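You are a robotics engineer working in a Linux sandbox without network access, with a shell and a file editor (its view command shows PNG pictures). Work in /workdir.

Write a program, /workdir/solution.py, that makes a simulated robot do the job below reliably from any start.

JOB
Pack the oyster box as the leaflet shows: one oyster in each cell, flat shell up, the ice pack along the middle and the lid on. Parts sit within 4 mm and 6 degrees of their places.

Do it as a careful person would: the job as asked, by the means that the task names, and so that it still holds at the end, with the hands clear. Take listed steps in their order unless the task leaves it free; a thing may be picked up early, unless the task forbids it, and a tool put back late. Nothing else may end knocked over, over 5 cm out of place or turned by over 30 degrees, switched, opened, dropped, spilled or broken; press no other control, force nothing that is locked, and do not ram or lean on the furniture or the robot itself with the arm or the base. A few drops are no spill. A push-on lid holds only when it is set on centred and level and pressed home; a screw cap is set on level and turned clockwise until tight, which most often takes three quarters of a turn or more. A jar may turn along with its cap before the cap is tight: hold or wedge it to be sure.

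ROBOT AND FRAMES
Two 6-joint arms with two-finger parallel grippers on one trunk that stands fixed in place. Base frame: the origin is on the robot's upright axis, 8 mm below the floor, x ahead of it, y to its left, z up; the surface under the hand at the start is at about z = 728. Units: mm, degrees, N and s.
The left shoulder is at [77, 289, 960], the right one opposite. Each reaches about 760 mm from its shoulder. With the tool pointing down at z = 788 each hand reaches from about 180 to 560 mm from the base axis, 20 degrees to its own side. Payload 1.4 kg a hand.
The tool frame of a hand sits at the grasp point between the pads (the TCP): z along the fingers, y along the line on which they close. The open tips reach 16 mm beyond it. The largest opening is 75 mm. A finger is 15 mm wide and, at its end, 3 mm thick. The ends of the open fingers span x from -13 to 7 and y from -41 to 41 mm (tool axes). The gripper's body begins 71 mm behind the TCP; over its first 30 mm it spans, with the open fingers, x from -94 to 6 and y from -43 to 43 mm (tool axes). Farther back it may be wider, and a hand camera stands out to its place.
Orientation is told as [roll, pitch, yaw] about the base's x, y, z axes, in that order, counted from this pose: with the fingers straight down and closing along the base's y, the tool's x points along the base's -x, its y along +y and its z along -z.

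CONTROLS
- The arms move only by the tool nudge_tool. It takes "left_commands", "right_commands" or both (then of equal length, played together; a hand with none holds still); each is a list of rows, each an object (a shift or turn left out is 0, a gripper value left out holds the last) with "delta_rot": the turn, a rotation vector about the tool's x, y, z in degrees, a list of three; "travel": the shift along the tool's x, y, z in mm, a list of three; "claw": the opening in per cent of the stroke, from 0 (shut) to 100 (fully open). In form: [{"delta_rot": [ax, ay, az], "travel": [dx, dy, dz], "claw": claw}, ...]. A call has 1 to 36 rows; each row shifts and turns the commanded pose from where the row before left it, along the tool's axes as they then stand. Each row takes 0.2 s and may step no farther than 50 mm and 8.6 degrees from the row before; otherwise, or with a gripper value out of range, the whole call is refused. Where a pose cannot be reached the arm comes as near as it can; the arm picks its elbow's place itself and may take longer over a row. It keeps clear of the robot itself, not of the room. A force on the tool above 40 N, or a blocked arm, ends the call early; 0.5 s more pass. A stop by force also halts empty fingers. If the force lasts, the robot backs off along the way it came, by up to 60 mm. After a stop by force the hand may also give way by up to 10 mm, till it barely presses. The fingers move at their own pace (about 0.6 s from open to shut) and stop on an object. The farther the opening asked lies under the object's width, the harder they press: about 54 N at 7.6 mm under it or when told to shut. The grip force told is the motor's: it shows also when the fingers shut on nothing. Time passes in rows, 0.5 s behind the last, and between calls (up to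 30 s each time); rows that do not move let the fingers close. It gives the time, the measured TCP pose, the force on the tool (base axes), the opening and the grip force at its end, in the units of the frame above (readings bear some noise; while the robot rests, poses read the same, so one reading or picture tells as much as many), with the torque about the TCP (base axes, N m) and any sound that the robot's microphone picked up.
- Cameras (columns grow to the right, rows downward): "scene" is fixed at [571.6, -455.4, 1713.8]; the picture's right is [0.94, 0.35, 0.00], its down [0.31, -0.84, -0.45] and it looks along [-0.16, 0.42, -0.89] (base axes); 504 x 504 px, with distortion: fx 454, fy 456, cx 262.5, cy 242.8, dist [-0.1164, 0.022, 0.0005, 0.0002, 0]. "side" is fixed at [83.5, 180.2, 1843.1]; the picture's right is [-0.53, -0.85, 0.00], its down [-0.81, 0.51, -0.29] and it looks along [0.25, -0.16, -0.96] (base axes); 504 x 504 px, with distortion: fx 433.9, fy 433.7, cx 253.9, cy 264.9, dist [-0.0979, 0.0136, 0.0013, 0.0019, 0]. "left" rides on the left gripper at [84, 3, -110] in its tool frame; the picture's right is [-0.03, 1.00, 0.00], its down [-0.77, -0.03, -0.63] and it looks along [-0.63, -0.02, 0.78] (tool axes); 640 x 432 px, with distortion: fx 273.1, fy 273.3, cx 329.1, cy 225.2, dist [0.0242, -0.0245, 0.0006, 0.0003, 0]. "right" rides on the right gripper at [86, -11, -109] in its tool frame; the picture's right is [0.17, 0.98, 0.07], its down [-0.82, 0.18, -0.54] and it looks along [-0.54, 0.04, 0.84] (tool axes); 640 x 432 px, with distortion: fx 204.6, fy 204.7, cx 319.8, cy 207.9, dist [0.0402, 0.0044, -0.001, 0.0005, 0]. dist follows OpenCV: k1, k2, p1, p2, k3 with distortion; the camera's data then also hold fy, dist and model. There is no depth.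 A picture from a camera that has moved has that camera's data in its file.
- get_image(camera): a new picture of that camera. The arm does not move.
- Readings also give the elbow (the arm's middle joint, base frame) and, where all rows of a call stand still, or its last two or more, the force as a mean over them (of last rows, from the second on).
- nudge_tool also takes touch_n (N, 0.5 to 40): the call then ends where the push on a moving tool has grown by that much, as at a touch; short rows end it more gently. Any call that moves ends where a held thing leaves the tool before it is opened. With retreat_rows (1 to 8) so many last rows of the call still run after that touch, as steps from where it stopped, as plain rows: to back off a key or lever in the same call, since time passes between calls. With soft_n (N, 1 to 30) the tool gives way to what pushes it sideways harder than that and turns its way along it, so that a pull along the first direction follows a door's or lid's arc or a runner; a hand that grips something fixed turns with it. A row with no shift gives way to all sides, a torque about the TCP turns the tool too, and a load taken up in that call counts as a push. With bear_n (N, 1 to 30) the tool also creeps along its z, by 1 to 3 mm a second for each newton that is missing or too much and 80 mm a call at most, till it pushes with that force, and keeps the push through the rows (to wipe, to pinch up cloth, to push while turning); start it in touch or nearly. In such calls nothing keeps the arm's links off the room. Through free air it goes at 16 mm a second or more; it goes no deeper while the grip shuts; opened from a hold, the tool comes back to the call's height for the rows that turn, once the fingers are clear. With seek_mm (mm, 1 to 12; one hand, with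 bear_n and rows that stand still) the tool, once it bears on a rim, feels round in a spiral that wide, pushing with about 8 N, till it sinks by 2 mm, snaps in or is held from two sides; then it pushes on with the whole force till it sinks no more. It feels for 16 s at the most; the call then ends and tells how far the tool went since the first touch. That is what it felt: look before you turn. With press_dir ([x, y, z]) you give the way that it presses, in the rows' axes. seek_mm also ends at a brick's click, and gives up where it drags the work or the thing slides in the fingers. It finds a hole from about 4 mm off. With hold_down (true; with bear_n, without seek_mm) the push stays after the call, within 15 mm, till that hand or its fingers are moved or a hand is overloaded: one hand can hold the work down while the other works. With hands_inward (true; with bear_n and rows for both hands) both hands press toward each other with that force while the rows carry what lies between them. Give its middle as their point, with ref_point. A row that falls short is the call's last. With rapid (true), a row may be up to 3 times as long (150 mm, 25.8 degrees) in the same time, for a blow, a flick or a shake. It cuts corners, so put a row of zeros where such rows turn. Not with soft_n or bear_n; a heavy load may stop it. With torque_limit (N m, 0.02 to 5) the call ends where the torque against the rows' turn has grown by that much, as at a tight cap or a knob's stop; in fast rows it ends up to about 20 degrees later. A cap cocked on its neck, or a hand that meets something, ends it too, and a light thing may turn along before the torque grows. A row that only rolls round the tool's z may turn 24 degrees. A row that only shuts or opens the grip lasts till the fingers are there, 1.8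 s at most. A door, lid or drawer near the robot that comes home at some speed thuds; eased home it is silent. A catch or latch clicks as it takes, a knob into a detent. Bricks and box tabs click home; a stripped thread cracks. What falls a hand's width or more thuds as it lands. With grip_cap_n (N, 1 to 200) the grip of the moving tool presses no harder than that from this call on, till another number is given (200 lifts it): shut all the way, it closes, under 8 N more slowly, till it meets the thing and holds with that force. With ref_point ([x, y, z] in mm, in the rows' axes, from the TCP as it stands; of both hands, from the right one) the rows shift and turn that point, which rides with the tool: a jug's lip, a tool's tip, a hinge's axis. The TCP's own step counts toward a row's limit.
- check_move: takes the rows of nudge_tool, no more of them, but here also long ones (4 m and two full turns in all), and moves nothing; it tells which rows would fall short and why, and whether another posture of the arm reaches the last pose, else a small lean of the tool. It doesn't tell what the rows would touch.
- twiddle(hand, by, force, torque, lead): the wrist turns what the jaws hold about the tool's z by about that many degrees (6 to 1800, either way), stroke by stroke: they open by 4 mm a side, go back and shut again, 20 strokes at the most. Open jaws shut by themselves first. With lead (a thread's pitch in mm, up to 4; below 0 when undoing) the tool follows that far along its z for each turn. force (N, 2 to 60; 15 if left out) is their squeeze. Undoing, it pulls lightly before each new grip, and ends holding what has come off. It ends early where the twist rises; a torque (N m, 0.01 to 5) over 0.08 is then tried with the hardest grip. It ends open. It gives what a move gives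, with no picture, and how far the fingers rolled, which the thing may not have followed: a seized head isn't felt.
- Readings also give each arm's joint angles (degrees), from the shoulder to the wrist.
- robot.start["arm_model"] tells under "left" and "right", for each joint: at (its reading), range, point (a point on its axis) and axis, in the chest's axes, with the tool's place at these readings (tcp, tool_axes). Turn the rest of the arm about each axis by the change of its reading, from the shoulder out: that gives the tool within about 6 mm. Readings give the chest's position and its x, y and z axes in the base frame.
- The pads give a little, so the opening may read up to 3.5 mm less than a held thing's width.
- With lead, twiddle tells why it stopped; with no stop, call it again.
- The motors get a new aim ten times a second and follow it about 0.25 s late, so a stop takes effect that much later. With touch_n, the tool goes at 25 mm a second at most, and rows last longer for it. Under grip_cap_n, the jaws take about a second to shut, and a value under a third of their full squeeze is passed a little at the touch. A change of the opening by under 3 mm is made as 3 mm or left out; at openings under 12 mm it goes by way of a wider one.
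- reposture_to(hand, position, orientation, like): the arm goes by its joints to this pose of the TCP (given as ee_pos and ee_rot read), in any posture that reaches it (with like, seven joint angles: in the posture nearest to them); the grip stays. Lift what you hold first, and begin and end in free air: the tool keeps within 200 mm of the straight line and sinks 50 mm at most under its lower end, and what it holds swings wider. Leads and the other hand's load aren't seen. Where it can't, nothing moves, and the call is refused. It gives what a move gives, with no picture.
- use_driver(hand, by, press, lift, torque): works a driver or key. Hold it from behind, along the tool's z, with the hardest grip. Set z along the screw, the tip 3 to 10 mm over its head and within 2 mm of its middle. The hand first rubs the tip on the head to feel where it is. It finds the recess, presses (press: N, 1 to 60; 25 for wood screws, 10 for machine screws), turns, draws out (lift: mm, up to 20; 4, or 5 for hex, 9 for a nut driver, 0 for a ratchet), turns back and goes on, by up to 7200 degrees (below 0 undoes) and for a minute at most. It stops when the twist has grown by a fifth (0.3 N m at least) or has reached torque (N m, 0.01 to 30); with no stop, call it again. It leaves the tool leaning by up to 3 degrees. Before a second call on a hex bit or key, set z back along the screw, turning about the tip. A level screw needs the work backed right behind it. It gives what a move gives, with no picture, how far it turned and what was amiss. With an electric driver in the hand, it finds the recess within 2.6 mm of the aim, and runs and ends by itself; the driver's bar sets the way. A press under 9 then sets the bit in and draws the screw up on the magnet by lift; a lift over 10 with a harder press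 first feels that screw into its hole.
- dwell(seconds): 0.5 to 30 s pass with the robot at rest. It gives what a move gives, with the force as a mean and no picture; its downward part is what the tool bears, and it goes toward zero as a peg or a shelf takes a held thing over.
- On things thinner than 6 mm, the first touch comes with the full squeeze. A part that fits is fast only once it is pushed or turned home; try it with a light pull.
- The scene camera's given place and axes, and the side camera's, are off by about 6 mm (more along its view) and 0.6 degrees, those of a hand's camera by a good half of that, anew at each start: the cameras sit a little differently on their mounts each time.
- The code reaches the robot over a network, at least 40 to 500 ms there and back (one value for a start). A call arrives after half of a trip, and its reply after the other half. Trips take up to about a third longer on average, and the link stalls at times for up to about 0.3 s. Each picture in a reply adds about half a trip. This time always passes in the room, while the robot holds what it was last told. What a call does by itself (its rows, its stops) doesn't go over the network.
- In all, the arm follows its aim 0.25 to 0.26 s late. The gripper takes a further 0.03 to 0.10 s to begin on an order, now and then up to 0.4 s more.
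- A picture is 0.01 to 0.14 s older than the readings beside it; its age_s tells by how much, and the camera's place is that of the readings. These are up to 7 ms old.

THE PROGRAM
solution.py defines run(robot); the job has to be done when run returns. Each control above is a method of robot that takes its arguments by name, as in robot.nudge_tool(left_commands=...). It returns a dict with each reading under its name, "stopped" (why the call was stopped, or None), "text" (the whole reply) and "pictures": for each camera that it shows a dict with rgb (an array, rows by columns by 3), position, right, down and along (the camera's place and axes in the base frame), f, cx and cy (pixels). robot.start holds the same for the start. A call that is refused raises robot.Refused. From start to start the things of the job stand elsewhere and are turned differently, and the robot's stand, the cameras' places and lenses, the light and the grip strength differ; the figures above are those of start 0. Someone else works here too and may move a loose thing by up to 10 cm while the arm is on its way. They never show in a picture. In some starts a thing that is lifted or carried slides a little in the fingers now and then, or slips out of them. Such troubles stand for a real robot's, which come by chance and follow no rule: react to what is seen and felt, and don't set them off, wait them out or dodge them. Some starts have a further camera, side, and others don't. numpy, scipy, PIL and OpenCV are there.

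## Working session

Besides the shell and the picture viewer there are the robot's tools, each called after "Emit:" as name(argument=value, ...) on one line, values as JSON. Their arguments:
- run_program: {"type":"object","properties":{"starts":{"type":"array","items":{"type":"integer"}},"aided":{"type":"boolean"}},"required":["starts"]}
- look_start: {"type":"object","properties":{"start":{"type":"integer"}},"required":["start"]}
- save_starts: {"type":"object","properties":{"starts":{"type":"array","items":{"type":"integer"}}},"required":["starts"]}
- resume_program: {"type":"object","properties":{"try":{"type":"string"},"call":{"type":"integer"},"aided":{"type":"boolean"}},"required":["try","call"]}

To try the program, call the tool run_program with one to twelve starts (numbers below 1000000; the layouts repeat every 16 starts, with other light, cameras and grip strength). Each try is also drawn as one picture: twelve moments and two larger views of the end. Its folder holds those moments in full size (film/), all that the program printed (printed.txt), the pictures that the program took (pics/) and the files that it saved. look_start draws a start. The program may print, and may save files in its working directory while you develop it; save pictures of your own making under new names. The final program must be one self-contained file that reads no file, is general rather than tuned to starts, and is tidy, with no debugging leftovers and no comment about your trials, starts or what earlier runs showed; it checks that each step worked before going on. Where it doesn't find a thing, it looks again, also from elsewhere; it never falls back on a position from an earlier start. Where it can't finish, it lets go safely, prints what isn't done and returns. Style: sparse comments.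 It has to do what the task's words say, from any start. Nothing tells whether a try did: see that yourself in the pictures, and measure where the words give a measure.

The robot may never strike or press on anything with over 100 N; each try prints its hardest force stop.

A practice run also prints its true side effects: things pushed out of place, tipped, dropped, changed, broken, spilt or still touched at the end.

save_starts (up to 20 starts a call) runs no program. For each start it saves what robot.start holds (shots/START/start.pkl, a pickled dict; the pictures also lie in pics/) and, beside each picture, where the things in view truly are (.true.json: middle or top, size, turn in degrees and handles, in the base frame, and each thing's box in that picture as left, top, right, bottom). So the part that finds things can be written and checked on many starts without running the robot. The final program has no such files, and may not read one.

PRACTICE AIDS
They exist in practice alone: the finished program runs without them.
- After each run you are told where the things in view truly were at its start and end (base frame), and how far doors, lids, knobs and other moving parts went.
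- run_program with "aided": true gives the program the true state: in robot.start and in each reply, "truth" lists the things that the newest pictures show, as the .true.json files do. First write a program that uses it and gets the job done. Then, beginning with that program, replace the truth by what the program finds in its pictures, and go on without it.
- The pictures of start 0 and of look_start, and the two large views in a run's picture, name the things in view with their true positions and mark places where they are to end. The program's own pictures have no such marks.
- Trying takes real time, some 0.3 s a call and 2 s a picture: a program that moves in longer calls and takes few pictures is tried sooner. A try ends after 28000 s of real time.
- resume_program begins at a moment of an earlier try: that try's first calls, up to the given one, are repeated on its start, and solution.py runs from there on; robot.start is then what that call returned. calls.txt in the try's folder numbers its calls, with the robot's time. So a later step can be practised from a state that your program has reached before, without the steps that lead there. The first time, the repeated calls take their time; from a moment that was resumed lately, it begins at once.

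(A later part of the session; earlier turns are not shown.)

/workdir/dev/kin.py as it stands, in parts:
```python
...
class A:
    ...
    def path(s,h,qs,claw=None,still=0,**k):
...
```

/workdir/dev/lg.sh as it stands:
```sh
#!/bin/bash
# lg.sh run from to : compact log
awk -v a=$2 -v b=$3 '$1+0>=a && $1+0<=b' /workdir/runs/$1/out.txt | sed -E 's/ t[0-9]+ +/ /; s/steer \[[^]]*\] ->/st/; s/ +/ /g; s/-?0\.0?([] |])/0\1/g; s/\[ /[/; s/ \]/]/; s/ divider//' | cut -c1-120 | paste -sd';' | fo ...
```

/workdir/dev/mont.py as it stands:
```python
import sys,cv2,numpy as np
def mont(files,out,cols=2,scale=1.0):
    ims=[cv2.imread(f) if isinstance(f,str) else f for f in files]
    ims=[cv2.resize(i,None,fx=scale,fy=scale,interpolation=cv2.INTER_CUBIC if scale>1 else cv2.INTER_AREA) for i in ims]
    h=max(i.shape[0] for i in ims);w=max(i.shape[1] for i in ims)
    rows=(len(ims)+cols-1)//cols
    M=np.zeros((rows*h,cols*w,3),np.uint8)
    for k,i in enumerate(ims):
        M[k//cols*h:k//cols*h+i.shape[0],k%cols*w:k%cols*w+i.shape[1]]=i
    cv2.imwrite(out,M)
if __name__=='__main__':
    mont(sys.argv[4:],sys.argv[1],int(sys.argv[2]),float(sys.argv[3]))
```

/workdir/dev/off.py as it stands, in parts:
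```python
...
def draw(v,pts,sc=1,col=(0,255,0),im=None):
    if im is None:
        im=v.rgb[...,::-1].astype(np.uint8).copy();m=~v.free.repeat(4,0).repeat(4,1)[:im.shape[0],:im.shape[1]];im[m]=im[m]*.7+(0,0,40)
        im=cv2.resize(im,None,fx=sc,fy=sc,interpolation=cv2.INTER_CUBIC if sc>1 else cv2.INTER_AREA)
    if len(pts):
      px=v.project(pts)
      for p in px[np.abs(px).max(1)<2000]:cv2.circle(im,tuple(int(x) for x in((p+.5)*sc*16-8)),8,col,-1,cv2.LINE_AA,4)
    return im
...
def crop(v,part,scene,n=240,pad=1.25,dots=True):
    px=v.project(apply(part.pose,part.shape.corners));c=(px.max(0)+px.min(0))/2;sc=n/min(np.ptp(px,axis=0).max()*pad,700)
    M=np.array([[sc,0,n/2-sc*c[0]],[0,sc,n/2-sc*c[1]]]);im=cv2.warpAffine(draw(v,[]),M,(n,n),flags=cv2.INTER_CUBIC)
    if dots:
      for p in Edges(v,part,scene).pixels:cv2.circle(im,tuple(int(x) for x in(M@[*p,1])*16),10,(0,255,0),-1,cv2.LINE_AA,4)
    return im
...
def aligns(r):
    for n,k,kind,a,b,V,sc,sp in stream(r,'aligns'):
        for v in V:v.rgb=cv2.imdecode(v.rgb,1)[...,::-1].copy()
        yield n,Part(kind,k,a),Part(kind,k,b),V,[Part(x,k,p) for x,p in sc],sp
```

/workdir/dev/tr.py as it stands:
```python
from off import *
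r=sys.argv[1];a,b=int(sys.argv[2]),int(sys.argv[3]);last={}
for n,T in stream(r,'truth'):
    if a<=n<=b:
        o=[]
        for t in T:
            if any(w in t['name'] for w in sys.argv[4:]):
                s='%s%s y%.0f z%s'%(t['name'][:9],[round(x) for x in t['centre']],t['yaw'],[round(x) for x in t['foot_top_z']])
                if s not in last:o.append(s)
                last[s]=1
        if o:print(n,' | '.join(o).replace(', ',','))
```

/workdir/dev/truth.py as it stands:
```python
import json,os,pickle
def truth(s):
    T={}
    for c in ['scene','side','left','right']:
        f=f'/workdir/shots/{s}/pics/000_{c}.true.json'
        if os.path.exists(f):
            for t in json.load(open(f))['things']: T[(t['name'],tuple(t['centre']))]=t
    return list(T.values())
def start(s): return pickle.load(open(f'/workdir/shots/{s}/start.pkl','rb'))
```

Emit:
run_program(starts=[33,36,37,43,45,39], aided=true)

```text
start 33: the program ran to its end; ended at 1260 s after 552 calls; force stops 0; side effects: none; picture: runs/017_start33/film.png
truly, at the start (base frame, mm): oyster box middle [472.0, 80.0, 755.0], turned -178.0 degrees; long divider middle [629.0, 352.0, 748.0], turned -104.0 degrees; short divider middle [666.0, 343.0, 748.0], turned 76.0 degrees; short divider middle [702.0, 333.0, 748.0], turned 76.0 degrees; cupped oyster middle [429.0, -122.0, 743.0], turned -162.0 degrees; cupped oyster middle [411.0, -224.0, 743.0], turned -82.0 degrees; cupped oyster middle [389.0, -297.0, 743.0], turned -66.0 degrees; cupped oyster middle [330.0, -128.0, 743.0], turned -102.0 degrees; cupped oyster middle [307.0, -205.0, 743.0], turned 81.0 degrees; cupped oyster middle [277.0, -294.0, 743.0], turned -83.0 degrees; ice pack middle [571.0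, -294.0, 728.0], turned -74.0 degrees; box lid middle [467.0, 395.0, 734.0], turned -103.0 degrees; ice pan middle [364.0, -206.0, 728.0], turned -102.0 degrees
truly, at the end (base frame, mm): oyster box middle [470.0, 83.0, 755.0], turned -178.0 degrees; long divider middle [470.0, 83.0, 745.0], turned -178.0 degrees; short divider middle [427.0, 82.0, 745.0], turned -88.0 degrees; short divider middle [513.0, 84.0, 745.0], turned -88.0 degrees; cupped oyster middle [474.0, 29.0, 738.0], turned 1.0 degrees; cupped oyster middle [471.0, 136.0, 738.0], turned 2.0 degrees; cupped oyster middle [383.0, 134.0, 738.0], turned 0.0 degrees; cupped oyster middle [556.0, 143.0, 738.0], turned 3.0 degrees; cupped oyster middle [561.0, 33.0, 738.0], turned 1.0 degrees; cupped oyster middle [387.0, 25.0, 738.0], turned 2.0 degrees; ice pack middle [471.0, 81.0, 775.0], turned 2.0 degrees; box lid middle [470.0, 83.0, 798.0], turned -178.0 degrees; ice pan middle [364.0, -205.0, 728.0], turned -102.0 degrees; yellow gift tin middle [301.0, -831.0, 729.0], turned -71.0 degrees; divider block middle [656.0, 338.0, 729.0], turned -105.0 degrees

start 36: the program ran to its end; ended at 1540 s after 675 calls; force stops 0; side effects: none; picture: runs/017_start36/film.png
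truly, at the start (base frame, mm): oyster box middle [476.0, 128.0, 750.0], turned -7.0 degrees; long divider middle [574.0, 465.0, 744.0], turned -89.0 degrees; short divider middle [610.0, 465.0, 744.0], turned 91.0 degrees; short divider middle [645.0, 466.0, 744.0], turned 91.0 degrees; cupped oyster middle [525.0, -121.0, 738.0], turned 18.0 degrees; cupped oyster middle [495.0, -184.0, 738.0], turned 62.0 degrees; cupped oyster middle [500.0, -265.0, 738.0], turned -12.0 degrees; cupped oyster middle [412.0, -92.0, 738.0], turned 41.0 degrees; cupped oyster middle [394.0, -162.0, 738.0], turned -163.0 degrees; cupped oyster middle [377.0, -255.0, 738.0], turned -89.0 degrees; ice pack middle [728.0, -130.0, 725.0], turned 160.0 degrees; box lid middle [425.0, 452.0, 731.0], turned 91.0 degrees; ice pan middle [447.0, -173.0, 724.0], turned -102.0 degrees; divider block middle [610.0, 465.0, 726.0], turned -89.0 degrees
truly, at the end (base frame, mm): oyster box middle [480.0, 129.0, 750.0], turned -6.0 degrees; long divider middle [479.0, 129.0, 741.0], turned -6.0 degrees; short divider middle [439.0, 134.0, 741.0], turned 84.0 degrees; short divider middle [520.0, 125.0, 741.0], turned -96.0 degrees; cupped oyster middle [472.0, 75.0, 734.0], turned -4.0 degrees; cupped oyster middle [558.0, 69.0, 734.0], turned -8.0 degrees; cupped oyster middle [403.0, 189.0, 734.0], turned -8.0 degrees; cupped oyster middle [486.0, 180.0, 734.0], turned -7.0 degrees; cupped oyster middle [567.0, 178.0, 734.0], turned -3.0 degrees; ice pack middle [480.0, 128.0, 769.0], turned 173.0 degrees; box lid middle [480.0, 129.0, 791.0], turned -6.0 degrees; yellow gift tin middle [454.0, -725.0, 727.0], turned 18.0 degrees; divider block middle [598.0, 464.0, 726.0], turned -89.0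 degrees; ice pan middle [447.0, -173.0, 724.0], turned -102.0 degrees
Trying again: the long divider is not in the fingers as it was.
Trying again: the long divider is not in the fingers as it was.
Trying again: one end of the long divider caught on something.
Trying again: the short divider caught on something.
Trying again: the oyster caught on something.
Trying again: the ice pack caught on something.

start 37: the program ran to its end; ended at 1179 s after 488 calls; force stops 0; side effects: none; picture: runs/017_start37/film.png
truly, at the start (base frame, mm): oyster box middle [350.0, 322.0, 761.0], turned 99.0 degrees; long divider middle [341.0, 602.0, 755.0], turned -89.0 degrees; short divider middle [375.0, 603.0, 755.0], turned 91.0 degrees; short divider middle [409.0, 604.0, 755.0], turned 91.0 degrees; cupped oyster middle [366.0, 39.0, 750.0], turned -77.0 degrees; cupped oyster middle [397.0, -47.0, 750.0], turned 81.0 degrees; cupped oyster middle [430.0, -99.0, 750.0], turned -91.0 degrees; cupped oyster middle [277.0, 23.0, 750.0], turned -161.0 degrees; cupped oyster middle [290.0, -67.0, 750.0], turned -18.0 degrees; cupped oyster middle [327.0, -158.0, 750.0], turned -134.0 degrees; ice pack middle [663.0, -4.0, 737.0], turned -133.0 degrees; box lid middle [148.0, 596.0, 742.0], turned -71.0 degrees; ice pan middle [344.0, -51.0, 737.0], turned -74.0 degrees; divider block middle [375.0, 603.0, 738.0], turned -89.0 degrees
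truly, at the end (base frame, mm): oyster box middle [348.0, 329.0, 761.0], turned 99.0 degrees; long divider middle [348.0, 330.0, 752.0], turned 99.0 degrees; short divider middle [353.0, 291.0, 752.0], turned 9.0 degrees; short divider middle [342.0, 367.0, 752.0], turned 9.0 degrees; cupped oyster middle [396.0, 336.0, 745.0], turned -80.0 degrees; cupped oyster middle [301.0, 323.0, 745.0], turned -82.0 degrees; cupped oyster middle [287.0, 398.0, 745.0], turned -80.0 degrees; cupped oyster middle [313.0, 246.0, 745.0], turned -80.0 degrees; cupped oyster middle [408.0, 261.0, 745.0], turned -81.0 degrees; ice pack middle [348.0, 330.0, 779.0], turned 98.0 degrees; box lid middle [347.0, 330.0, 799.0], turned 99.0 degrees; divider block middle [373.0, 603.0, 738.0], turned -89.0 degrees; yellow gift tin middle [459.0, -599.0, 740.0], turned 8.0 degrees; leaflet middle [623.0, 453.0, 853.0], turned -73.0 degrees; blue gift box left inner wall middle [517.0, -756.0, 729.0], turned to 0.0 degrees (shut 90.0, open 0.0)
truly, parts that move: blue gift box left inner wall turns from 90 (shut) to 0 (open) degrees: 0 at the start, 0 to 0 on the way, 0 at the end; blue gift box left wall top turns from 90 (shut) to 0 (open) degrees: 0 at the start, 0 to 0 on the way, 0 at the end
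Trying again: the left arm was stopped: stopped in row 8 (left hand): the held thing left the tool; the commanded pose is now the measured one.
Trying again: the oyster is not where it was.

start 43: the program ran to its end; ended at 1528 s after 638 calls; force stops 0; side effects: ob ice is still touched; picture: runs/017_start43/film.png
truly, at the start (base frame, mm): oyster box middle [489.0, 73.0, 764.0], turned -83.0 degrees; long divider middle [700.0, 356.0, 757.0], turned -102.0 degrees; short divider middle [736.0, 349.0, 757.0], turned 78.0 degrees; short divider middle [772.0, 341.0, 757.0], turned 78.0 degrees; cupped oyster middle [511.0, -173.0, 752.0], turned -99.0 degrees; cupped oyster middle [498.0, -276.0, 752.0], turned 0.0 degrees; cupped oyster middle [469.0, -352.0, 752.0], turned -146.0 degrees; cupped oyster middle [408.0, -156.0, 752.0], turned -70.0 degrees; cupped oyster middle [398.0, -246.0, 752.0], turned 7.0 degrees; cupped oyster middle [364.0, -328.0, 752.0], turned 85.0 degrees; ice pack middle [646.0, -218.0, 738.0], turned -108.0 degrees; box lid middle [555.0, 378.0, 744.0], turned -106.0 degrees; ice pan middle [436.0, -261.0, 738.0], turned -105.0 degrees
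truly, at the end (base frame, mm): oyster box middle [490.0, 81.0, 764.0], turned -83.0 degrees; long divider middle [490.0, 80.0, 754.0], turned 97.0 degrees; short divider middle [485.0, 122.0, 754.0], turned 7.0 degrees; short divider middle [496.0, 39.0, 754.0], turned 7.0 degrees; cupped oyster middle [427.0, 159.0, 747.0], turned -83.0 degrees; cupped oyster middle [436.0, 73.0, 747.0], turned -81.0 degrees; cupped oyster middle [556.0, 1.0, 747.0], turned -86.0 degrees; cupped oyster middle [541.0, 88.0, 747.0], turned -81.0 degrees; cupped oyster middle [448.0, -10.0, 747.0], turned -80.0 degrees; cupped oyster middle [531.0, 170.0, 747.0], turned -83.0 degrees; ice pack middle [329.0, -495.0, 967.0], turned 149.0 degrees; box lid middle [485.0, 497.0, 744.0], turned -130.0 degrees; ice pan middle [436.0, -261.0, 738.0], turned -105.0 degrees; yellow gift tin middle [337.0, -804.0, 740.0], turned -39.0 degrees
Trying again: the box is not where it was.
Trying again: the ice pack is not in the fingers as it was.
Trying again: the ice pack is not in the fingers as it was.
Trying again: the ice pack is not in the fingers as it was.
Trying again: the ice pack is not in the fingers as it was.
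Trying again: the ice pack is not in the fingers as it was.
Trying again: the ice pack is not in the fingers as it was.
Trying again: the ice pack is not in the fingers as it was.
Trying again: the ice pack is not in the fingers as it was.
Trying again: the ice pack is not in the fingers as it was.
Trying again: the ice pack is not in the fingers as it was.

start 45: the program ran to its end; ended at 2010 s after 692 calls; force stops 0; side effects: ob lid was dropped, not set down; picture: runs/017_start45/film.png
truly, at the start (base frame, mm): oyster box middle [306.0, 250.0, 754.0], turned 8.0 degrees; long divider middle [317.0, 570.0, 740.0], turned -80.0 degrees; short divider middle [371.0, 572.0, 748.0], turned 103.0 degrees; short divider middle [405.0, 580.0, 748.0], turned 103.0 degrees; cupped oyster middle [399.0, -18.0, 743.0], turned -68.0 degrees; cupped oyster middle [440.0, -67.0, 743.0], turned 129.0 degrees; cupped oyster middle [471.0, -123.0, 743.0], turned -57.0 degrees; cupped oyster middle [309.0, -21.0, 743.0], turned -107.0 degrees; cupped oyster middle [342.0, -105.0, 743.0], turned 27.0 degrees; cupped oyster middle [350.0, -201.0, 743.0], turned 99.0 degrees; ice pack middle [565.0, -28.0, 730.0], turned 95.0 degrees; box lid middle [171.0, 579.0, 735.0], turned -81.0 degrees; ice pan middle [385.0, -90.0, 730.0], turned -68.0 degrees; divider block middle [371.0, 572.0, 731.0], turned -77.0 degrees; leaflet middle [668.0, 237.0, 845.0], turned -72.0 degrees
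truly, at the end (base frame, mm): oyster box middle [309.0, 259.0, 754.0], turned 7.0 degrees; long divider middle [309.0, 260.0, 745.0], turned -173.0 degrees; short divider middle [270.0, 255.0, 745.0], turned -83.0 degrees; short divider middle [348.0, 264.0, 745.0], turned -83.0 degrees; cupped oyster middle [304.0, 308.0, 738.0], turned 6.0 degrees; cupped oyster middle [317.0, 213.0, 738.0], turned 9.0 degrees; cupped oyster middle [237.0, 200.0, 738.0], turned 9.0 degrees; cupped oyster middle [382.0, 318.0, 738.0], turned 10.0 degrees; cupped oyster middle [393.0, 224.0, 738.0], turned 8.0 degrees; cupped oyster middle [227.0, 300.0, 738.0], turned 7.0 degrees; ice pack middle [311.0, 259.0, 772.0], turned 7.0 degrees; box lid middle [237.0, 575.0, 745.0], turned -102.0 degrees; divider block middle [372.0, 572.0, 731.0], turned -77.0 degrees; yellow gift tin middle [571.0, -703.0, 732.0], turned 33.0 degrees
Trying again: the ice pack is not in the fingers as it was.
Trying again: the ice pack is not in the fingers as it was.
Trying again: the left arm was stopped: stopped in row 12 (left hand): the held thing left the tool; the commanded pose is now the measured one.
Trying again: the lid was not found.
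Trying again: the lid was not found.
Trying again: the lid was not found.
Trying again: the lid is not where it was.
Trying again: the lid was not found.
Trying again: the lid was not found.
Trying again: the lid was not found.
Trying again: the lid was not found.
Trying again: the lid was not found.

start 39: the program ran to its end; ended at 1045 s after 384 calls; force stops 0; side effects: ob box is still touched; picture: runs/017_start39/film.png
truly, at the start (base frame, mm): oyster box middle [395.0, 243.0, 755.0], turned 124.0 degrees; long divider middle [506.0, 578.0, 748.0], turned -66.0 degrees; short divider middle [541.0, 593.0, 748.0], turned 114.0 degrees; short divider middle [575.0, 609.0, 748.0], turned 114.0 degrees; cupped oyster middle [481.0, 4.0, 743.0], turned -83.0 degrees; cupped oyster middle [507.0, -85.0, 743.0], turned -65.0 degrees; cupped oyster middle [490.0, -170.0, 743.0], turned -127.0 degrees; cupped oyster middle [395.0, -9.0, 743.0], turned 151.0 degrees; cupped oyster middle [401.0, -91.0, 743.0], turned 115.0 degrees; cupped oyster middle [384.0, -181.0, 743.0], turned -85.0 degrees; ice pack middle [731.0, -45.0, 728.0], turned -148.0 degrees; box lid middle [308.0, 565.0, 735.0], turned 106.0 degrees; ice pan middle [444.0, -95.0, 728.0], turned -81.0 degrees; yellow gift tin middle [574.0, -632.0, 730.0], turned -35.0 degrees; divider block middle [541.0, 593.0, 730.0], turned -66.0 degrees
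truly, at the end (base frame, mm): oyster box middle [221.0, 572.0, 970.0], turned 125.0 degrees; long divider middle [223.0, 572.0, 960.0], turned -55.0 degrees; short divider middle [198.0, 607.0, 956.0], turned -145.0 degrees; short divider middle [248.0, 537.0, 963.0], turned -145.0 degrees; cupped oyster middle [481.0, 4.0, 743.0], turned -83.0 degrees; cupped oyster middle [507.0, -85.0, 743.0], turned -65.0 degrees; cupped oyster middle [490.0, -170.0, 743.0], turned -127.0 degrees; cupped oyster middle [395.0, -9.0, 743.0], turned 151.0 degrees; cupped oyster middle [401.0, -91.0, 743.0], turned 115.0 degrees; cupped oyster middle [384.0, -181.0, 743.0], turned -85.0 degrees; ice pack middle [731.0, -45.0, 728.0], turned -148.0 degrees; box lid middle [308.0, 565.0, 735.0], turned 106.0 degrees; divider block middle [496.0, 558.0, 730.0], turned -74.0 degrees; yellow gift tin middle [574.0, -632.0, 730.0], turned -35.0 degrees
Trying again: the short divider is not where it was.
Trying again: the short divider is not where it was.
Trying again: no hand can bring the short divider to its place.
Trying again: the short divider is not where it was.
Trying again: the short divider is not where it was.
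Trying again: the short divider is not where it was.
Trying again: the short divider is not where it was.
Trying again: the short divider is not where it was.
Trying again: the short divider is not where it was.
Trying again: the box is not where it was.
Trying again: the box was not found.
```

```bash
cd /workdir/dev; ls ../runs/017_start39 | grep -v ck_; grep -n "SAY\|RECOVER\|LOCATED\|GRIP\|SEARCH\|MISFIT" ../runs/017_start39/out.txt | cut -d: -f2- | cut -c1-110 | head -50
```

```text
aligns.pkl
calls.txt
film
film.png
follow.pkl
out.txt
pics
printed.txt
solution.py
texts.txt
truth.pkl
views.pkl
65 t171  GRIP left long divider [518. 577. 726.] x0 p0 r4 to [406. 242. 724.]
102 t270  MISFIT 0.33 long divider [-0.3  0.2 -1.3  0.   0.1 -0.1]
102 t270  GRIP left block [553. 593. 718.] x79 p-15 r0 to [505. 557. 718.]
117 t311  GRIP left short divider [506. 556. 726.] x23 p0 r0 to [381. 279. 724.]
149 t374  MISFIT 0.31 short divider [-0.1  0.1 -1.2  0.3 -0.2  0.1]
149 t374  GRIP left short divider [538. 564. 726.] x23 p0 r4 to [429. 208. 724.]
184 t449 SAY Trying again: the short divider is not where it was.
184 t449  RECOVER short divider
191 t471   LOCATED box [406. 243. 718.]
197 t489   LOCATED short divider [427. 212. 724.]
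197 t489  MISFIT 0.31 short divider [-0.1  0.1 -1.2  0.3 -0.2  0.1]
197 t489  MISFIT 1.37 short divider [ 0.4  5.5  0.   0.  -0.   0.3]
197 t489  GRIP left short divider [427. 212. 724.] x23 p-5 r0 to [430. 207. 724.]
232 t559 SAY Trying again: the short divider is not where it was.
232 t559  RECOVER short divider
240 t587   LOCATED box [403. 249. 718.]
248 t617    SEARCH short divider [487. 136. 718.] 0.94 103
248 t617   LOCATED short divider [487. 136. 718.]
248 t617  MISFIT 0.31 short divider [-0.1  0.1 -1.2  0.3 -0.2  0.1]
248 t617 SAY Trying again: no hand can bring the short divider to its place.
248 t617  RECOVER short divider
256 t646   LOCATED box [403. 248. 718.]
260 t656   LOCATED short divider [485. 141. 718.]
260 t656  MISFIT 0.31 short divider [-0.1  0.1 -1.2  0.3 -0.2  0.1]
260 t656  GRIP left short divider [485. 141. 718.] x23 p-5 r0 to [428. 213. 724.]
264 t671 SAY Trying again: the short divider is not where it was.
264 t671  RECOVER short divider
270 t691   LOCATED box [401. 248. 718.]
274 t703   LOCATED short divider [483. 142. 718.]
274 t703  MISFIT 0.31 short divider [-0.1  0.1 -1.2  0.3 -0.2  0.1]
274 t703  GRIP left short divider [483. 142. 718.] x23 p-5 r0 to [426. 212. 724.]
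277 t716 SAY Trying again: the short divider is not where it was.
277 t716  RECOVER short divider
283 t739   LOCATED box [404. 249. 718.]
287 t749    SEARCH short divider [477. 107. 718.] 0.21 357
291 t758   LOCATED short divider [484. 143. 718.]
291 t758  MISFIT 0.31 short divider [-0.1  0.1 -1.2  0.3 -0.2  0.1]
291 t758  GRIP left short divider [484. 143. 718.] x23 p-5 r0 to [428. 213. 724.]
295 t772 SAY Trying again: the short divider is not where it was.
295 t772  RECOVER short divider
301 t793   LOCATED box [402. 247. 718.]
309 t824   LOCATED short divider [486. 142. 718.]
309 t824  MISFIT 0.31 short divider [-0.1  0.1 -1.2  0.3 -0.2  0.1]
309 t824  GRIP left short divider [486. 142. 718.] x23 p-5 r0 to [427. 211. 724.]
313 t839 SAY Trying again: the short divider is not where it was.
313 t839  RECOVER short divider
318 t856   LOCATED box [403. 248. 718.]
324 t876   LOCATED short divider [485. 142. 718.]
324 t876  MISFIT 0.31 short divider [-0.1  0.1 -1.2  0.3 -0.2  0.1]
324 t876  GRIP left short divider [485. 142. 718.] x23 p-5 r0 to [428. 212. 724.]
```

```bash
cd /workdir/dev && export OMP_NUM_THREADS=1 OPENBLAS_NUM_THREADS=1; ./lg.sh 017_start39 102 117; ./lg.sh 017_start39 160 197; python3 tr.py 017_start39 160 240 "short div" "oyster box"; cat al.py; n=$(grep -E "^184 .*align.*short" ../runs/017_start39/out.txt | grep -o '#[0-9]*' | tr -d '#'); python3 al.py 017_start39 500 $n
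```

```text
102 align#12 box 0.81 958 [0.6 0.3 0 0 0 -0.2];102 align#13 long 0.75 141 [-0.3 0.2 -1.3 0.1 0 -0.1];102 ck;102 MISFIT 0.33 long [-0.3 0.2 -1.3 0 0.1 -0.1];102 ck;102 GRIP left block [553. 593. 718.] x79 p-15 r0 to [505. 557. 718.];106 align#14 block 0.96 497 [0.8 1.1 0 0 0 -0.5];107 st [-0.7 -1.0 -1.5|-0.5 0.3 -0.1];108 align#15 block 0.96 975 [0.3 0 0 0 0 0.1];109 st [-1.6 -1.1 -1.6|-0.3 0.1 -0.1];110 st [0.4 -0.2 1.3|-0.2 -0.1 -0.2];111 gap 0 -> 16.3 F 60;112 st [1.2 -1.1 0.3|-0.3 -0.2 0.1];113 gap 38.8 -> 39.1 F 0;114 st [-0.1 -0.2 0.9|0.1 -0.3 0];115 st [0.8 0.1 2.3|0.2 -0.5 0];116 gap 75.0 -> 74.9 F 0;117 align#16 block 0.97 516 [-0.3 0.3 0 0 0 0.1];117 ck;117 GRIP left short [506. 556. 726.] x23 p0 r0 to [381. 279. 724.]
164 align#32 box 0.87 931 [-0.3 0.6 0 0 0 -0.3];164 align#33 short 0.92 209 [-2.6 0.3 1.6 -0.2 0.4 -0.2];164 align#34 short 0.92 215 [-3.4 -0.1 0.2 -0.1 -0.2 -0.2];165 st [-0.4 1.1 0.3|0.2 -0.2 0.1];166 st [1.1 1.2 0.9|0.1 -0.2 0.1];167 st [-0.7 0.4 0.8|0.1 0 0];168 st [-0.3 0.4 -1.1|0.1 0.3 0];170 align#35 box 0.89 991 [-0.1 0.6 0 0 0 -0.2];170 align#36 short 0.94 202 [-2.9 -0.1 0.1 0.2 -0.3 -0.3];170 align#37 short 0.95 202 [-0.1 0 0 0 0 0];171 st [1.3 1.1 2.3|0.2 -0.3 0.1];172 st [0.8 1.2 2.5|0.1 -0.1 0];173 wiggled [1.4 1.7 1.7|-0.2 -0.3 0.1];175 align#38 box 0.84 961 [1. 0.8 0 0 0 0.1];175 align#39 short 0.91 185 [0 -0.1 0.1 0 -0.3 -0.1];175 align#40 short 0.91 185 [0 0 0 0 0 0];176 wiggled [0.6 -0.9 1.7|-0.4 -0.1 -0.3];178 press [0 0 -8.] moved [-0.1 1.0 -1.1|0.2 -0.2 0];178 height -1.5;179 gap 28.2 -> 28.5 F 0;180 st [0.5 0 -0.2|0.2 0 0];181 st [1.5 0.6 0.5|0.1 -0.2 0];182 gap 75.0 -> 74.9 F 0;184 align#41 box 0.87 1248 [0.7 1.8 0 0 0 0.1];184 align#42 short 0.64 273 [-0.2 5.7 -2. 0 -0.4 0.2];184 SAY Trying again: the short is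 not where it was.;184 ck;184 RECOVER short;191 align#43 box 0.84 1482 [-1.5 -1.5 0 0 0 -0.3];191 LOCATED box [406. 243. 718.];197 align#44 short 0.86 293 [0.4 5.5 0 0 0 0.3];197 LOCATED short [427. 212. 724.];197 ck;197 MISFIT 0.31 short [-0.1 0.1 -1.2 0.3 -0.2 0.1];197 MISFIT 1.37 short [0.4 5.5 0 0 0 0.3];197 GRIP left short [427. 212. 724.] x23 p-5 r0 to [430 207. 724.]
161 oyster bo[394,245,755] y124 z[719,791] | short div[370,281,745] y-146 z[724,766] | short div[413,205,828] y-147 z[806,850]
169 short div[419,210,797] y-146 z[776,819]
174 short div[419,209,774] y-146 z[752,795]
183 short div[419,209,745] y-146 z[724,766]
208 oyster bo[393,249,755] y124 z[719,791] | short div[369,285,745] y-146 z[724,766] | short div[419,210,826] y-146 z[804,848]
217 short div[369,285,745] y-145 z[724,766] | short div[418,215,799] y-145 z[777,822]
222 short div[417,214,773] y-146 z[751,794]
231 oyster bo[393,249,755] y125 z[719,791] | short div[418,215,745] y-146 z[724,766]
from off import *
r=sys.argv[1];N=list(map(int,sys.argv[3:]));ims=[];n0=int(sys.argv[2])
for n,a,b,V,sc,sp in aligns(r):
    if n in N:
        for v in V:
            im=crop(v,b,sc+[b],n0,1.15);cv2.putText(im,str(n),(3,14),0,.5,(0,255,255),1);ims.append(im)
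mont(ims,'/workdir/v/a.png',min(len(ims),max(1,1300//n0)))
```

View /workdir/v/a.png

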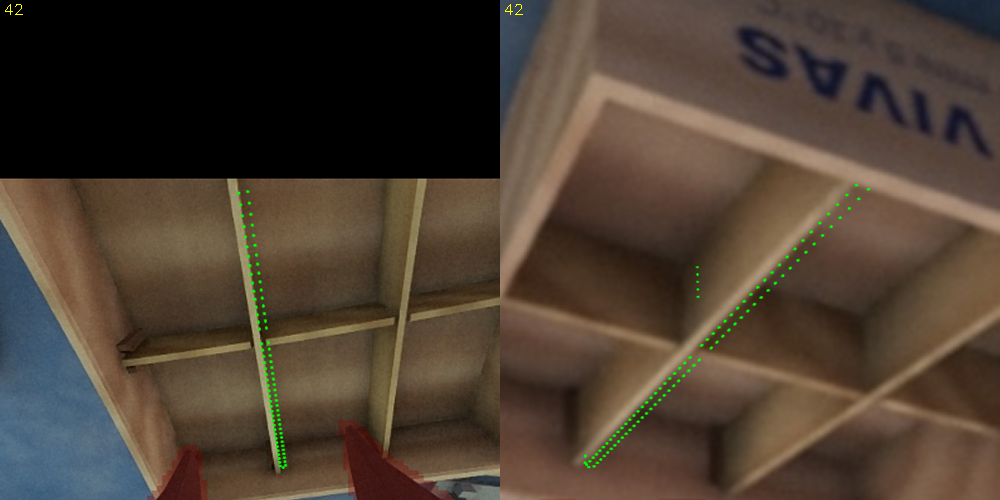

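```bash
cd /workdir/dev && export OMP_NUM_THREADS=1 OPENBLAS_NUM_THREADS=1; cat > sy.sh <<'E'
#!/bin/bash
# sy.sh run [lines] [max]: the lines before each trouble
grep -B${2:-3} -m${3:-9} SAY /workdir/runs/$1/out.txt | sed -E 's/ t[0-9]+ +/ /; s/steer \[[^]]*\] ->/st/; s/ +/ /g; s/-?0\.0?([] |])/0\1/g; s/\[ /[/; s/ \]/]/; s/ divider//; s/Trying again: //' | cut -c1-100 | paste -sd';' | sed 's/;--;/\n/g'
E
chmod +x sy.sh; ./sy.sh 017_start43 4 3; ./sy.sh 017_start45 4 3; ./sy.sh 017_start36 6; ./sy.sh 017_start37 6; grep -h "GRIP.*ice" ../runs/017_*/out.txt; grep -h -A12 "GRIP" ../runs/017_*/out.txt | grep "gap 0.0" | awk '{print $6}' | sort -n | paste -sd' '
```

```text
382 st [-1.0 1.6 -1.9|0.1 0.2 0.3];383 st [-1.2 0.4 -1.6|0.1 0.6 -0.1];383 height 12.4;384 align#118 box 0.58 453 [-0.6 2.8 0 0 0 -0.3];384 SAY the box is not where it was.
567 PUT ice pack;569 align#194 box 0.86 602 [0.8 -0.1 0 0 0 -0.9];569 align#195 ice pack 0.66 54 [-1.5 1.2 0.8 0.5 1.4 0.2];569 align#196 ice pack 0.66 55 [-1.9 1. 0.7 0.2 1.5 0];569 SAY the ice pack is not in the fingers as it was.
573 PUT ice pack;576 align#198 box 0.78 600 [2. 5. 0 0 0 0.2];576 align#199 ice pack 0.65 55 [-2.3 1.3 0.7 1. 1.4 0.2];576 align#200 ice pack 0.67 55 [-2.7 1. 0.8 0.4 1.5 0.1];576 SAY the ice pack is not in the fingers as it was.
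420 st [1.4 1.3 0.8|0.5 -0.3 0.1];420 height 14.8;421 align#151 ice pack 0.69 94 [0.2 0.2 0.2 0.2 0.3 -0.2];421 align#152 ice pack 0.70 94 [0.3 0.2 0.3 0.1 0.4 -0.2];421 SAY the ice pack is not in the fingers as it was.
431 st [0.1 1.3 0.6|0.1 0 0.2];431 height 14.6;432 align#156 ice pack 0.72 95 [0.1 0.4 0.4 -0.1 0.2 -0.3];432 align#157 ice pack 0.72 96 [0.1 0.3 0.4 -0.1 0.2 -0.3];432 SAY the ice pack is not in the fingers as it was.
485 gap 0 -> 14.5 F 60;486 st [0 -0.6 -0.2|0 0.1 -0.2];486 PUT lid;487 TEXT stopped in row 12 (left hand): the held thing left the tool; the commanded pose is now the ;488 SAY the left arm was stopped: stopped in row 12 (left hand): the held thing left the tool; the c
86 st [-2.6 2.1 11.4|-0.4 0.5 0.1];87 st [-2.6 3.0 11.1|-0.5 0.6 0.1];88 wiggled [-1.5 0.8 9.5|-0.2 0.2 -0.1];90 align#9 box 0.93 535 [1.5 -0.5 0 0 0 0.1];90 align#10 long 0.51 279 [-0.9 -0.2 -0.2 0.8 0.8 0.8];90 align#11 long 0.67 275 [-2.1 0 2.2 -0.2 13.6 0];90 SAY the long is not in the fingers as it was.
95 LOCATED box [473. 136. 715.];95 ck;95 PUT long;101 align#13 box 0.93 499 [-0.1 1.3 0 0 0 -0.2];101 align#14 long 0.50 270 [-1.6 -0.1 1.2 0.2 1.9 0.7];101 align#15 long 0.68 261 [-4. 0 2.3 -0.4 14.6 0];101 SAY the long is not in the fingers as it was.
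114 st [0.8 -0.1 1.0|-0.1 0 -0.1];115 st [-1.1 0.5 -1.0|0.6 -0.2 0.1];116 st [-1.9 0.9 7.8|-0.4 0.5 -0.1];118 align#20 box 0.95 546 [0.2 -0.3 0 0 0 0.1];118 align#21 long 0.82 270 [-1.5 0 -0.1 0.2 2.7 -0.1];118 align#22 long 0.83 268 [-5.6 0 -0.1 0 0.1 0];118 SAY one end of the long caught on something.
236 align#62 box 0.89 1042 [0.4 2.2 0 0 0 -0.2];236 align#63 short 0.97 202 [-0.2 -0.1 0.2 -0.1 -0.1 0.1];236 align#64 short 0.97 202 [0 0 0 0 0 0];237 wiggled [3.6 -2.7 35.1|-0.4 -0.7 -0.2];239 press [0 0 -8.] moved [1.4 0.5 1.0|-0.1 -0.3 0.1];239 height 34.1;239 SAY the short caught on something.
522 align#178 oyster 1.88 100 [1.2 0 -0.9 0 -0.6 0];523 st [-0.8 -0.1 -2.3|-0.2 0.2 0.1];524 st [0.7 -0.6 -2.5|-0.1 -0.3 0];525 st [-1.5 1.4 -1.4|0.3 0.2 0.1];526 st [3.0 -1.2 7.8|-0.2 -0.6 0.1];526 height 7.3;526 SAY the oyster caught on something.
601 align#206 box 0.78 471 [0.1 1.5 0 0 0 0];601 align#207 ice pack 0.84 37 [0 -0.1 0.1 0.2 0 0.1];601 align#208 ice pack 0.85 37 [0 0 0 0.1 0 0];602 st [-0.7 -0.8 -0.4|-0.6 -0.7 -0.1];603 st [2.2 2.5 8.7|0.3 -1.3 0];603 height 8.2;603 SAY the ice pack caught on something.
210 align#60 oyster 0.95 66 [-0.5 0.5 0 0 0 -0.6];211 st [-0.1 0.5 -0.7|0.3 0.1 0];212 align#61 oyster 0.97 135 [-1.2 0 0 0 0 -1.];213 st [0.3 -0.1 -0.2|0 0.1 -0.1];214 gap 0 -> 46.8 F 58;215 TEXT stopped in row 8 (left hand): the held thing left the tool; the commanded pose is now the m;216 SAY the left arm was stopped: stopped in row 8 (left hand): the held thing left the tool; the co
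294 ck;294 MISFIT 0.54 oyster [2. 0.7 -0.2 -0.1 -0.3 -0.3];294 MISFIT 0.34 oyster [-0.9 1. 0 0 0.1 -0.4];294 MISFIT 0.16 oyster [-0.1 -0.6 -0.1 -0.1 -0.2 -0.7];294 GRIP left oyster [301. 41. 740] x-7 p-5 r4 to [391. 413. 735.];297 align#91 oyster 0.11 67 [1.6 0.5 0 0 0 -0.2];297 SAY the oyster is not where it was.
473 t1097  GRIP right ice pack [ 569. -293.  719.] x23 p-20 r0 to [462.  86. 768.]
497 t1145  GRIP left ice pack [467.  82. 766.] x0 p-10 r0 to [464.  83. 768.]
570 t1306  GRIP right ice pack [ 731. -121.  715.] x73 p-40 r8 to [ 659. -241.  715.]
588 t1358  GRIP right ice pack [ 659. -238.  715.] x22 p-45 r0 to [479. 137. 761.]
622 t1427  GRIP left ice pack [476. 127. 759.] x0 p-5 r0 to [478. 132. 761.]
412 t983  GRIP right ice pack [669.  -3. 729.] x-21 p-45 r0 to [360.  40. 740.]
435 t1056  GRIP left ice pack [361.  41. 738.] x0 p0 r0 to [355. 330. 772.]
555 t1294  GRIP right ice pack [ 649. -219.  732.] x-23 p-35 r-8 to [490.  80. 778.]
405 t1037  GRIP right ice pack [569. -28. 724.] x-21 p10 r4 to [320. -80. 734.]
452 t1178  GRIP left ice pack [319. -79. 733.] x0 p-5 r0 to [314. 261. 767.]
2.9 2.9 2.9 3.0 3.0 3.0 3.1 3.1 3.1 3.2 3.2 3.2 3.3 3.3 3.3 3.4 3.4 3.4 3.4 6.1 14.2 14.5 15.4 15.4 15.5 15.5 15.6 15.6 15.8 16.2 16.3 16.5 16.5 16.5 46.6 46.8 46.8 46.8 46.8 46.8 46.8 46.8 46.8 46.8 46.8 47.6 47.6 47.6 47.8 47.8 47.8 47.8 47.8 48.1 48.1 48.1 49.7 49.7 49.9 49.9 49.9 49.9 49.9 49.9 49.9 49.9 49.9 49.9 50.2 50.4 50.8 50.8 51.1 51.1 51.1 51.1 51.1 51.1 51.1 51.1 51.1 51.1 51.1 51.1 51.1 51.3 51.5 52.8 52.8 52.8 53.1 53.1 53.1 53.1 53.1 53.1 53.3 53.3 53.4 53.4 53.4 54.0 55.4 56.4 56.4
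```

```bash
cd /workdir/dev && export OMP_NUM_THREADS=1 OPENBLAS_NUM_THREADS=1; ./lg.sh 017_start45 476 510; sed -n '485,487p' ../runs/017_start45/texts.txt | sed 's/right_ee_pos.*left joints/.../' | cut -c1-700; python3 tr.py 017_start45 476 700 lid; ls ../runs/017_start45/film; cat > /tmp/a.py <<'E'
import sys;sys.path.insert(0,'/workdir/dev')
from off import *
ims=[]
for n,a,b,V,sc,sp in aligns('017_start45'):
    if b.kind=='lid':
        if len(V)==6:ims=[draw(v,[],.66) for v in V];break
mont(ims,'/workdir/v/a.png',3)
E
python3 /tmp/a.py
```

```text
476 gap 75.0 -> 74.8 F 0;477 align#172 box 0.94 689 [-0.4 0 0 0 0 -0.3];477 align#173 ice pack 0.93 109 [-1.2 -0.3 -0.6 0.1 -0.1 0];477 ck;477 MISFIT 0.33 ice pack [0.9 -0.8 -0.6 0.1 -0.2 0.4];477 ck;477 GRIP left lid [177. 580 724.] x0 p0 r0 to [315. 260 781.];479 align#174 lid 0.97 180 [0.9 -0.1 0 0 0 0];480 st [2.2 -1.6 -0.3|0.1 0 0];481 align#175 lid 0.97 361 [-0.1 -0.1 0 0 0 -0.2];482 st [0.2 1.0 -0.5|0.5 -0.2 0];483 st [-0.7 -2.5 0.7|-0.9 0.4 -0.1];484 st [0.7 0.3 0.2|-0.2 0.1 0.2];485 gap 0 -> 14.5 F 60;486 st [0 -0.6 -0.2|0 0.1 -0.2];486 PUT lid;487 TEXT stopped in row 12 (left hand): the held thing left the tool; the commanded pose is now the measured one;488 SAY Trying again: the left arm was stopped: stopped in row 12 (left hand): the held thing left the tool; the command;488 ck;488 RECOVER lid;489 gap 5.0 -> 6.0 F 0;497 align#176 box 0.87 1417 [0.2 1.1 0 0 0 0.4];497 LOCATED box [315. 261. 724.];503 align#177 lid 0.20 470 [3.6 -1.3 0 0 0 0.2];503 SEARCH lid [196. 597. 724.] 0.56 171;510 align#178 lid 0.14 934 [3.3 -1.6 0 0 0 -0.3];510 SEARCH lid [186. 588. 724.] 0.49 530
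485 nudge_tool {'left_commands': 1} real 1.5 time_s: 1252.9 | left_ee_pos: [174.5, 570.9, 756.0] | left_ee_rot: [1.4, 1.8, 97.1] | left_contact_force: [-1.3, 0.5, -0.7] | left_mean force: [-0.24, 0.21, -0.12] | left_ft_torque: [0.0, -0.06, -0.05] | left_finger_gap: 14.5 | left_gripper_force: 59.6 | left_joint angles: [-70.7, 34.4, 0.0, 116.0, 31.9, 90.5, 26.4] | left_elbow: [116.0, 459.0, 1178.1] | ... allow a turn about the tool's z of: [150.0, -90.0] | chest position: [-0.0, 0.1, 960.0] | chest axes: [[1.0, 0.0, 0.0], [0.0, 1.0, 0.0], [0.0, 0.0, 1.0]]
486 nudge_tool {'left_commands': 8} real 2.8 time_s: 1255.3 | left_ee_pos: [174.2, 569.7, 785.8] | left_ee_rot: [1.3, 1.6, 96.7] | left_contact_force: [-0.6, -1.0, -1.3] | left_ft_torque: [-0.03, 0.0, -0.03] | left_finger_gap: 14.5 | left_gripper_force: 58.7 | left_joint angles: [-70.6, 29.4, 0.0, 115.3, 37.3, 90.5, 26.1] | left_elbow: [110.1, 440.8, 1190.1] | ... allow a turn about the tool's z of: [150.0, -90.0] | chest position: [-0.0, 0.1, 960.0] | chest axes: [[1.0, 0.0, 0.0], [0.0, 1.0, 0.0], [0.0, 0.0, 1.0]]
487 nudge_tool {'left_commands': 36} real 4.2 time_s: 1259.2 | left_ee_pos: [269.5, 544.7, 901.6] | left_ee_rot: [-1.0, -4.9, 62.2] | left_contact_force: [0.2, 0.2, 0.6] | left_ft_torque: [0.02, 0.05, -0.01] | left_finger_gap: 0.0 | left_gripper_force: 45.5 | left_joint angles: [-51.0, 17.8, 0.0, 101.2, 56.0, 89.9, 11.2] | left_elbow: [123.9, 378.1, 1210.9] | ... allow a turn about the tool's z of: [130.0, -110.0] | chest position: [-0.0, 0.1, 960.0] | chest axes: [[1.0, 0.0, 0.0], [0.0, 1.0, 0.0], [0.0, 0.0, 1.0]] | stopped in row 12 (left hand): the held thing left the tool; the commanded pose is now the measured one
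477 box lid[171,579,735] y-81 z[721,749]
493 box lid[237,575,745] y-102 z[720,771]
00_0s.png
01_52s.png
02_96s.png
03_228s.png
04_333s.png
05_465s.png
06_646s.png
07_900s.png
08_1188s.png
09_1471s.png
10_1721s.png
11_2010s.png
```

View /workdir/v/a.png

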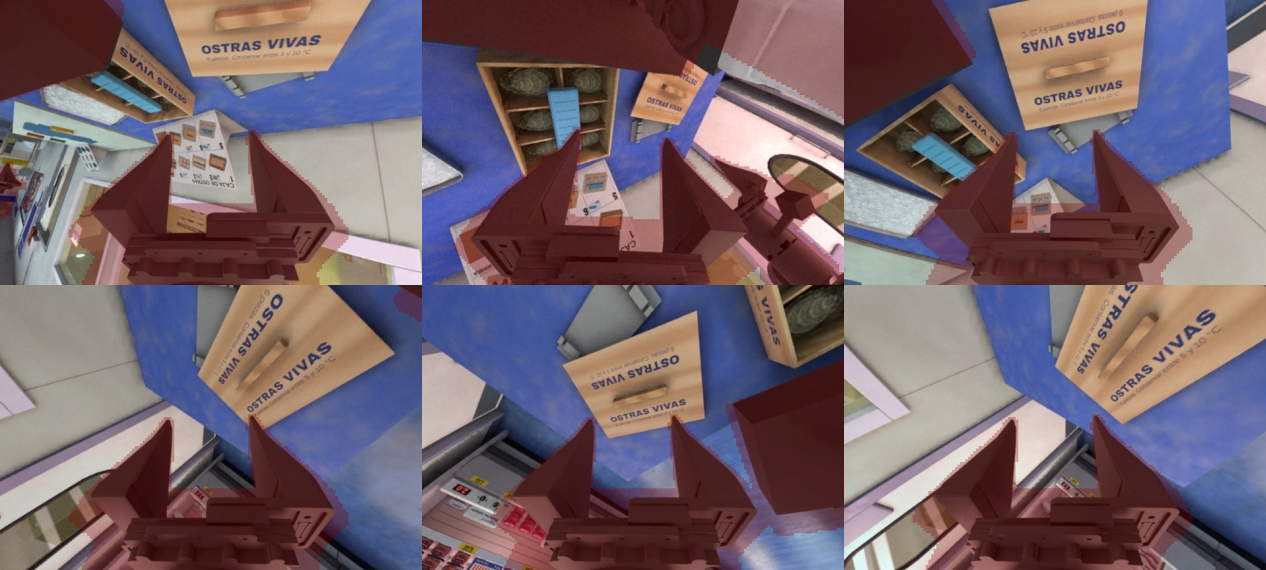

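```bash
cd /workdir/dev && export OMP_NUM_THREADS=1 OPENBLAS_NUM_THREADS=1; cat > al.py <<'E'
from off import *
n0=int(sys.argv[1]);ims=[]
for arg in sys.argv[2:]:
  r,N=arg.split(':');N=list(map(int,N.split(',')))
  for n,a,b,V,sc,sp in aligns(r.replace('_','_start')):
    if n in N:
        for v in V:
            im=crop(v,b,sc+[b],n0,1.15);cv2.putText(im,str(n),(3,14),0,.5,(0,255,255),1);ims.append(im)
mont(ims,'/workdir/v/a.png',min(len(ims),max(1,1300//n0)))
E
python3 al.py 420 017_43:118,195 017_45:151 017_36:207,11; ./lg.sh 017_start36 76 90;./lg.sh 017_start36 225 240; python3 tr.py 017_start36 70 125 "long div" "oyster box"
```

```text
79 align#3 box 0.92 536 [0.4 -0.2 0 0 0 0];79 align#4 long 0.88 306 [0.7 -0.1 -2.2 -0.1 -0.9 0];79 align#5 long 0.88 306 [0 0 -0.1 0 0 0];80 st [0.8 0 -1.5|0.5 -0.4 0.2];81 st [-1.6 0.9 -0.6|0.6 0.1 -0.1];82 st [-2.8 1.6 -4.3|0.6 0.8 0.1];83 st [-6.3 1.2 11.1|0.3 1.1 0];85 align#6 box 0.94 554 [0.2 0.2 0 0 0 -0.2];85 align#7 long 0.80 304 [-0.3 -0.1 -0.4 -0.1 0.7 -0.1];85 align#8 long 0.80 304 [-0.1 0 0 0 0 0];86 st [-2.6 2.1 11.4|-0.4 0.5 0.1];87 st [-2.6 3.0 11.1|-0.5 0.6 0.1];88 wiggled [-1.5 0.8 9.5|-0.2 0.2 -0.1];90 align#9 box 0.93 535 [1.5 -0.5 0 0 0 0.1];90 align#10 long 0.51 279 [-0.9 -0.2 -0.2 0.8 0.8 0.8];90 align#11 long 0.67 275 [-2.1 0 2.2 -0.2 13.6 0];90 SAY Trying again: the long is not in the fingers as it was.;90 ck;90 RECOVER long
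225 st [0.9 2.0 0|0.1 -0.1 0.2];226 st [-2.3 0.6 1.9|-0.4 0.5 -0.2];227 st [1.1 -0.4 0.9|-0.5 -0.1 0.2];228 st [0.8 -3.1 2.4|-0.4 -0.3 -0.3];229 st [2.1 -2.8 2.8|-0.5 -0.5 -0.3];231 align#59 box 0.90 1039 [-0.1 1.6 0 0 0 -0.1];231 align#60 short 0.95 212 [-0.2 0.1 0.4 0.1 0 0];231 align#61 short 0.95 212 [0 0 0 0 0 0];232 st [2.4 -0.8 2.5|-0.8 -0.4 -0.1];233 st [0.2 -0.3 2.2|-0.4 0.2 -0.2];234 wiggled [4.7 -2.2 10.1|-0.4 -0.8 -0.1];236 align#62 box 0.89 1042 [0.4 2.2 0 0 0 -0.2];236 align#63 short 0.97 202 [-0.2 -0.1 0.2 -0.1 -0.1 0.1];236 align#64 short 0.97 202 [0 0 0 0 0 0];237 wiggled [3.6 -2.7 35.1|-0.4 -0.7 -0.2];239 press [0 0 -8.] moved [1.4 0.5 1.0|-0.1 -0.3 0.1];239 height 34.1;239 SAY Trying again: the short caught on something.;239 ck;239 RECOVER short;240 st [1.2 0.1 -1.2|0 0 0]
76 oyster bo[476,128,750] y-7 z[716,784] | long divi[475,128,816] y-7 z[795,838]
84 long divi[474,129,800] y-7 z[777,824]
85 long divi[474,129,800] y-7 z[776,824]
89 oyster bo[475,128,750] y-7 z[716,784] | long divi[471,128,777] y-7 z[731,824]
93 long divi[471,128,820] y-7 z[774,867]
98 long divi[470,128,820] y-6 z[774,867]
108 long divi[470,130,821] y-6 z[775,867]
117 long divi[471,129,797] y-7 z[771,824]
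121 long divi[469,129,817] y-7 z[789,844]
```

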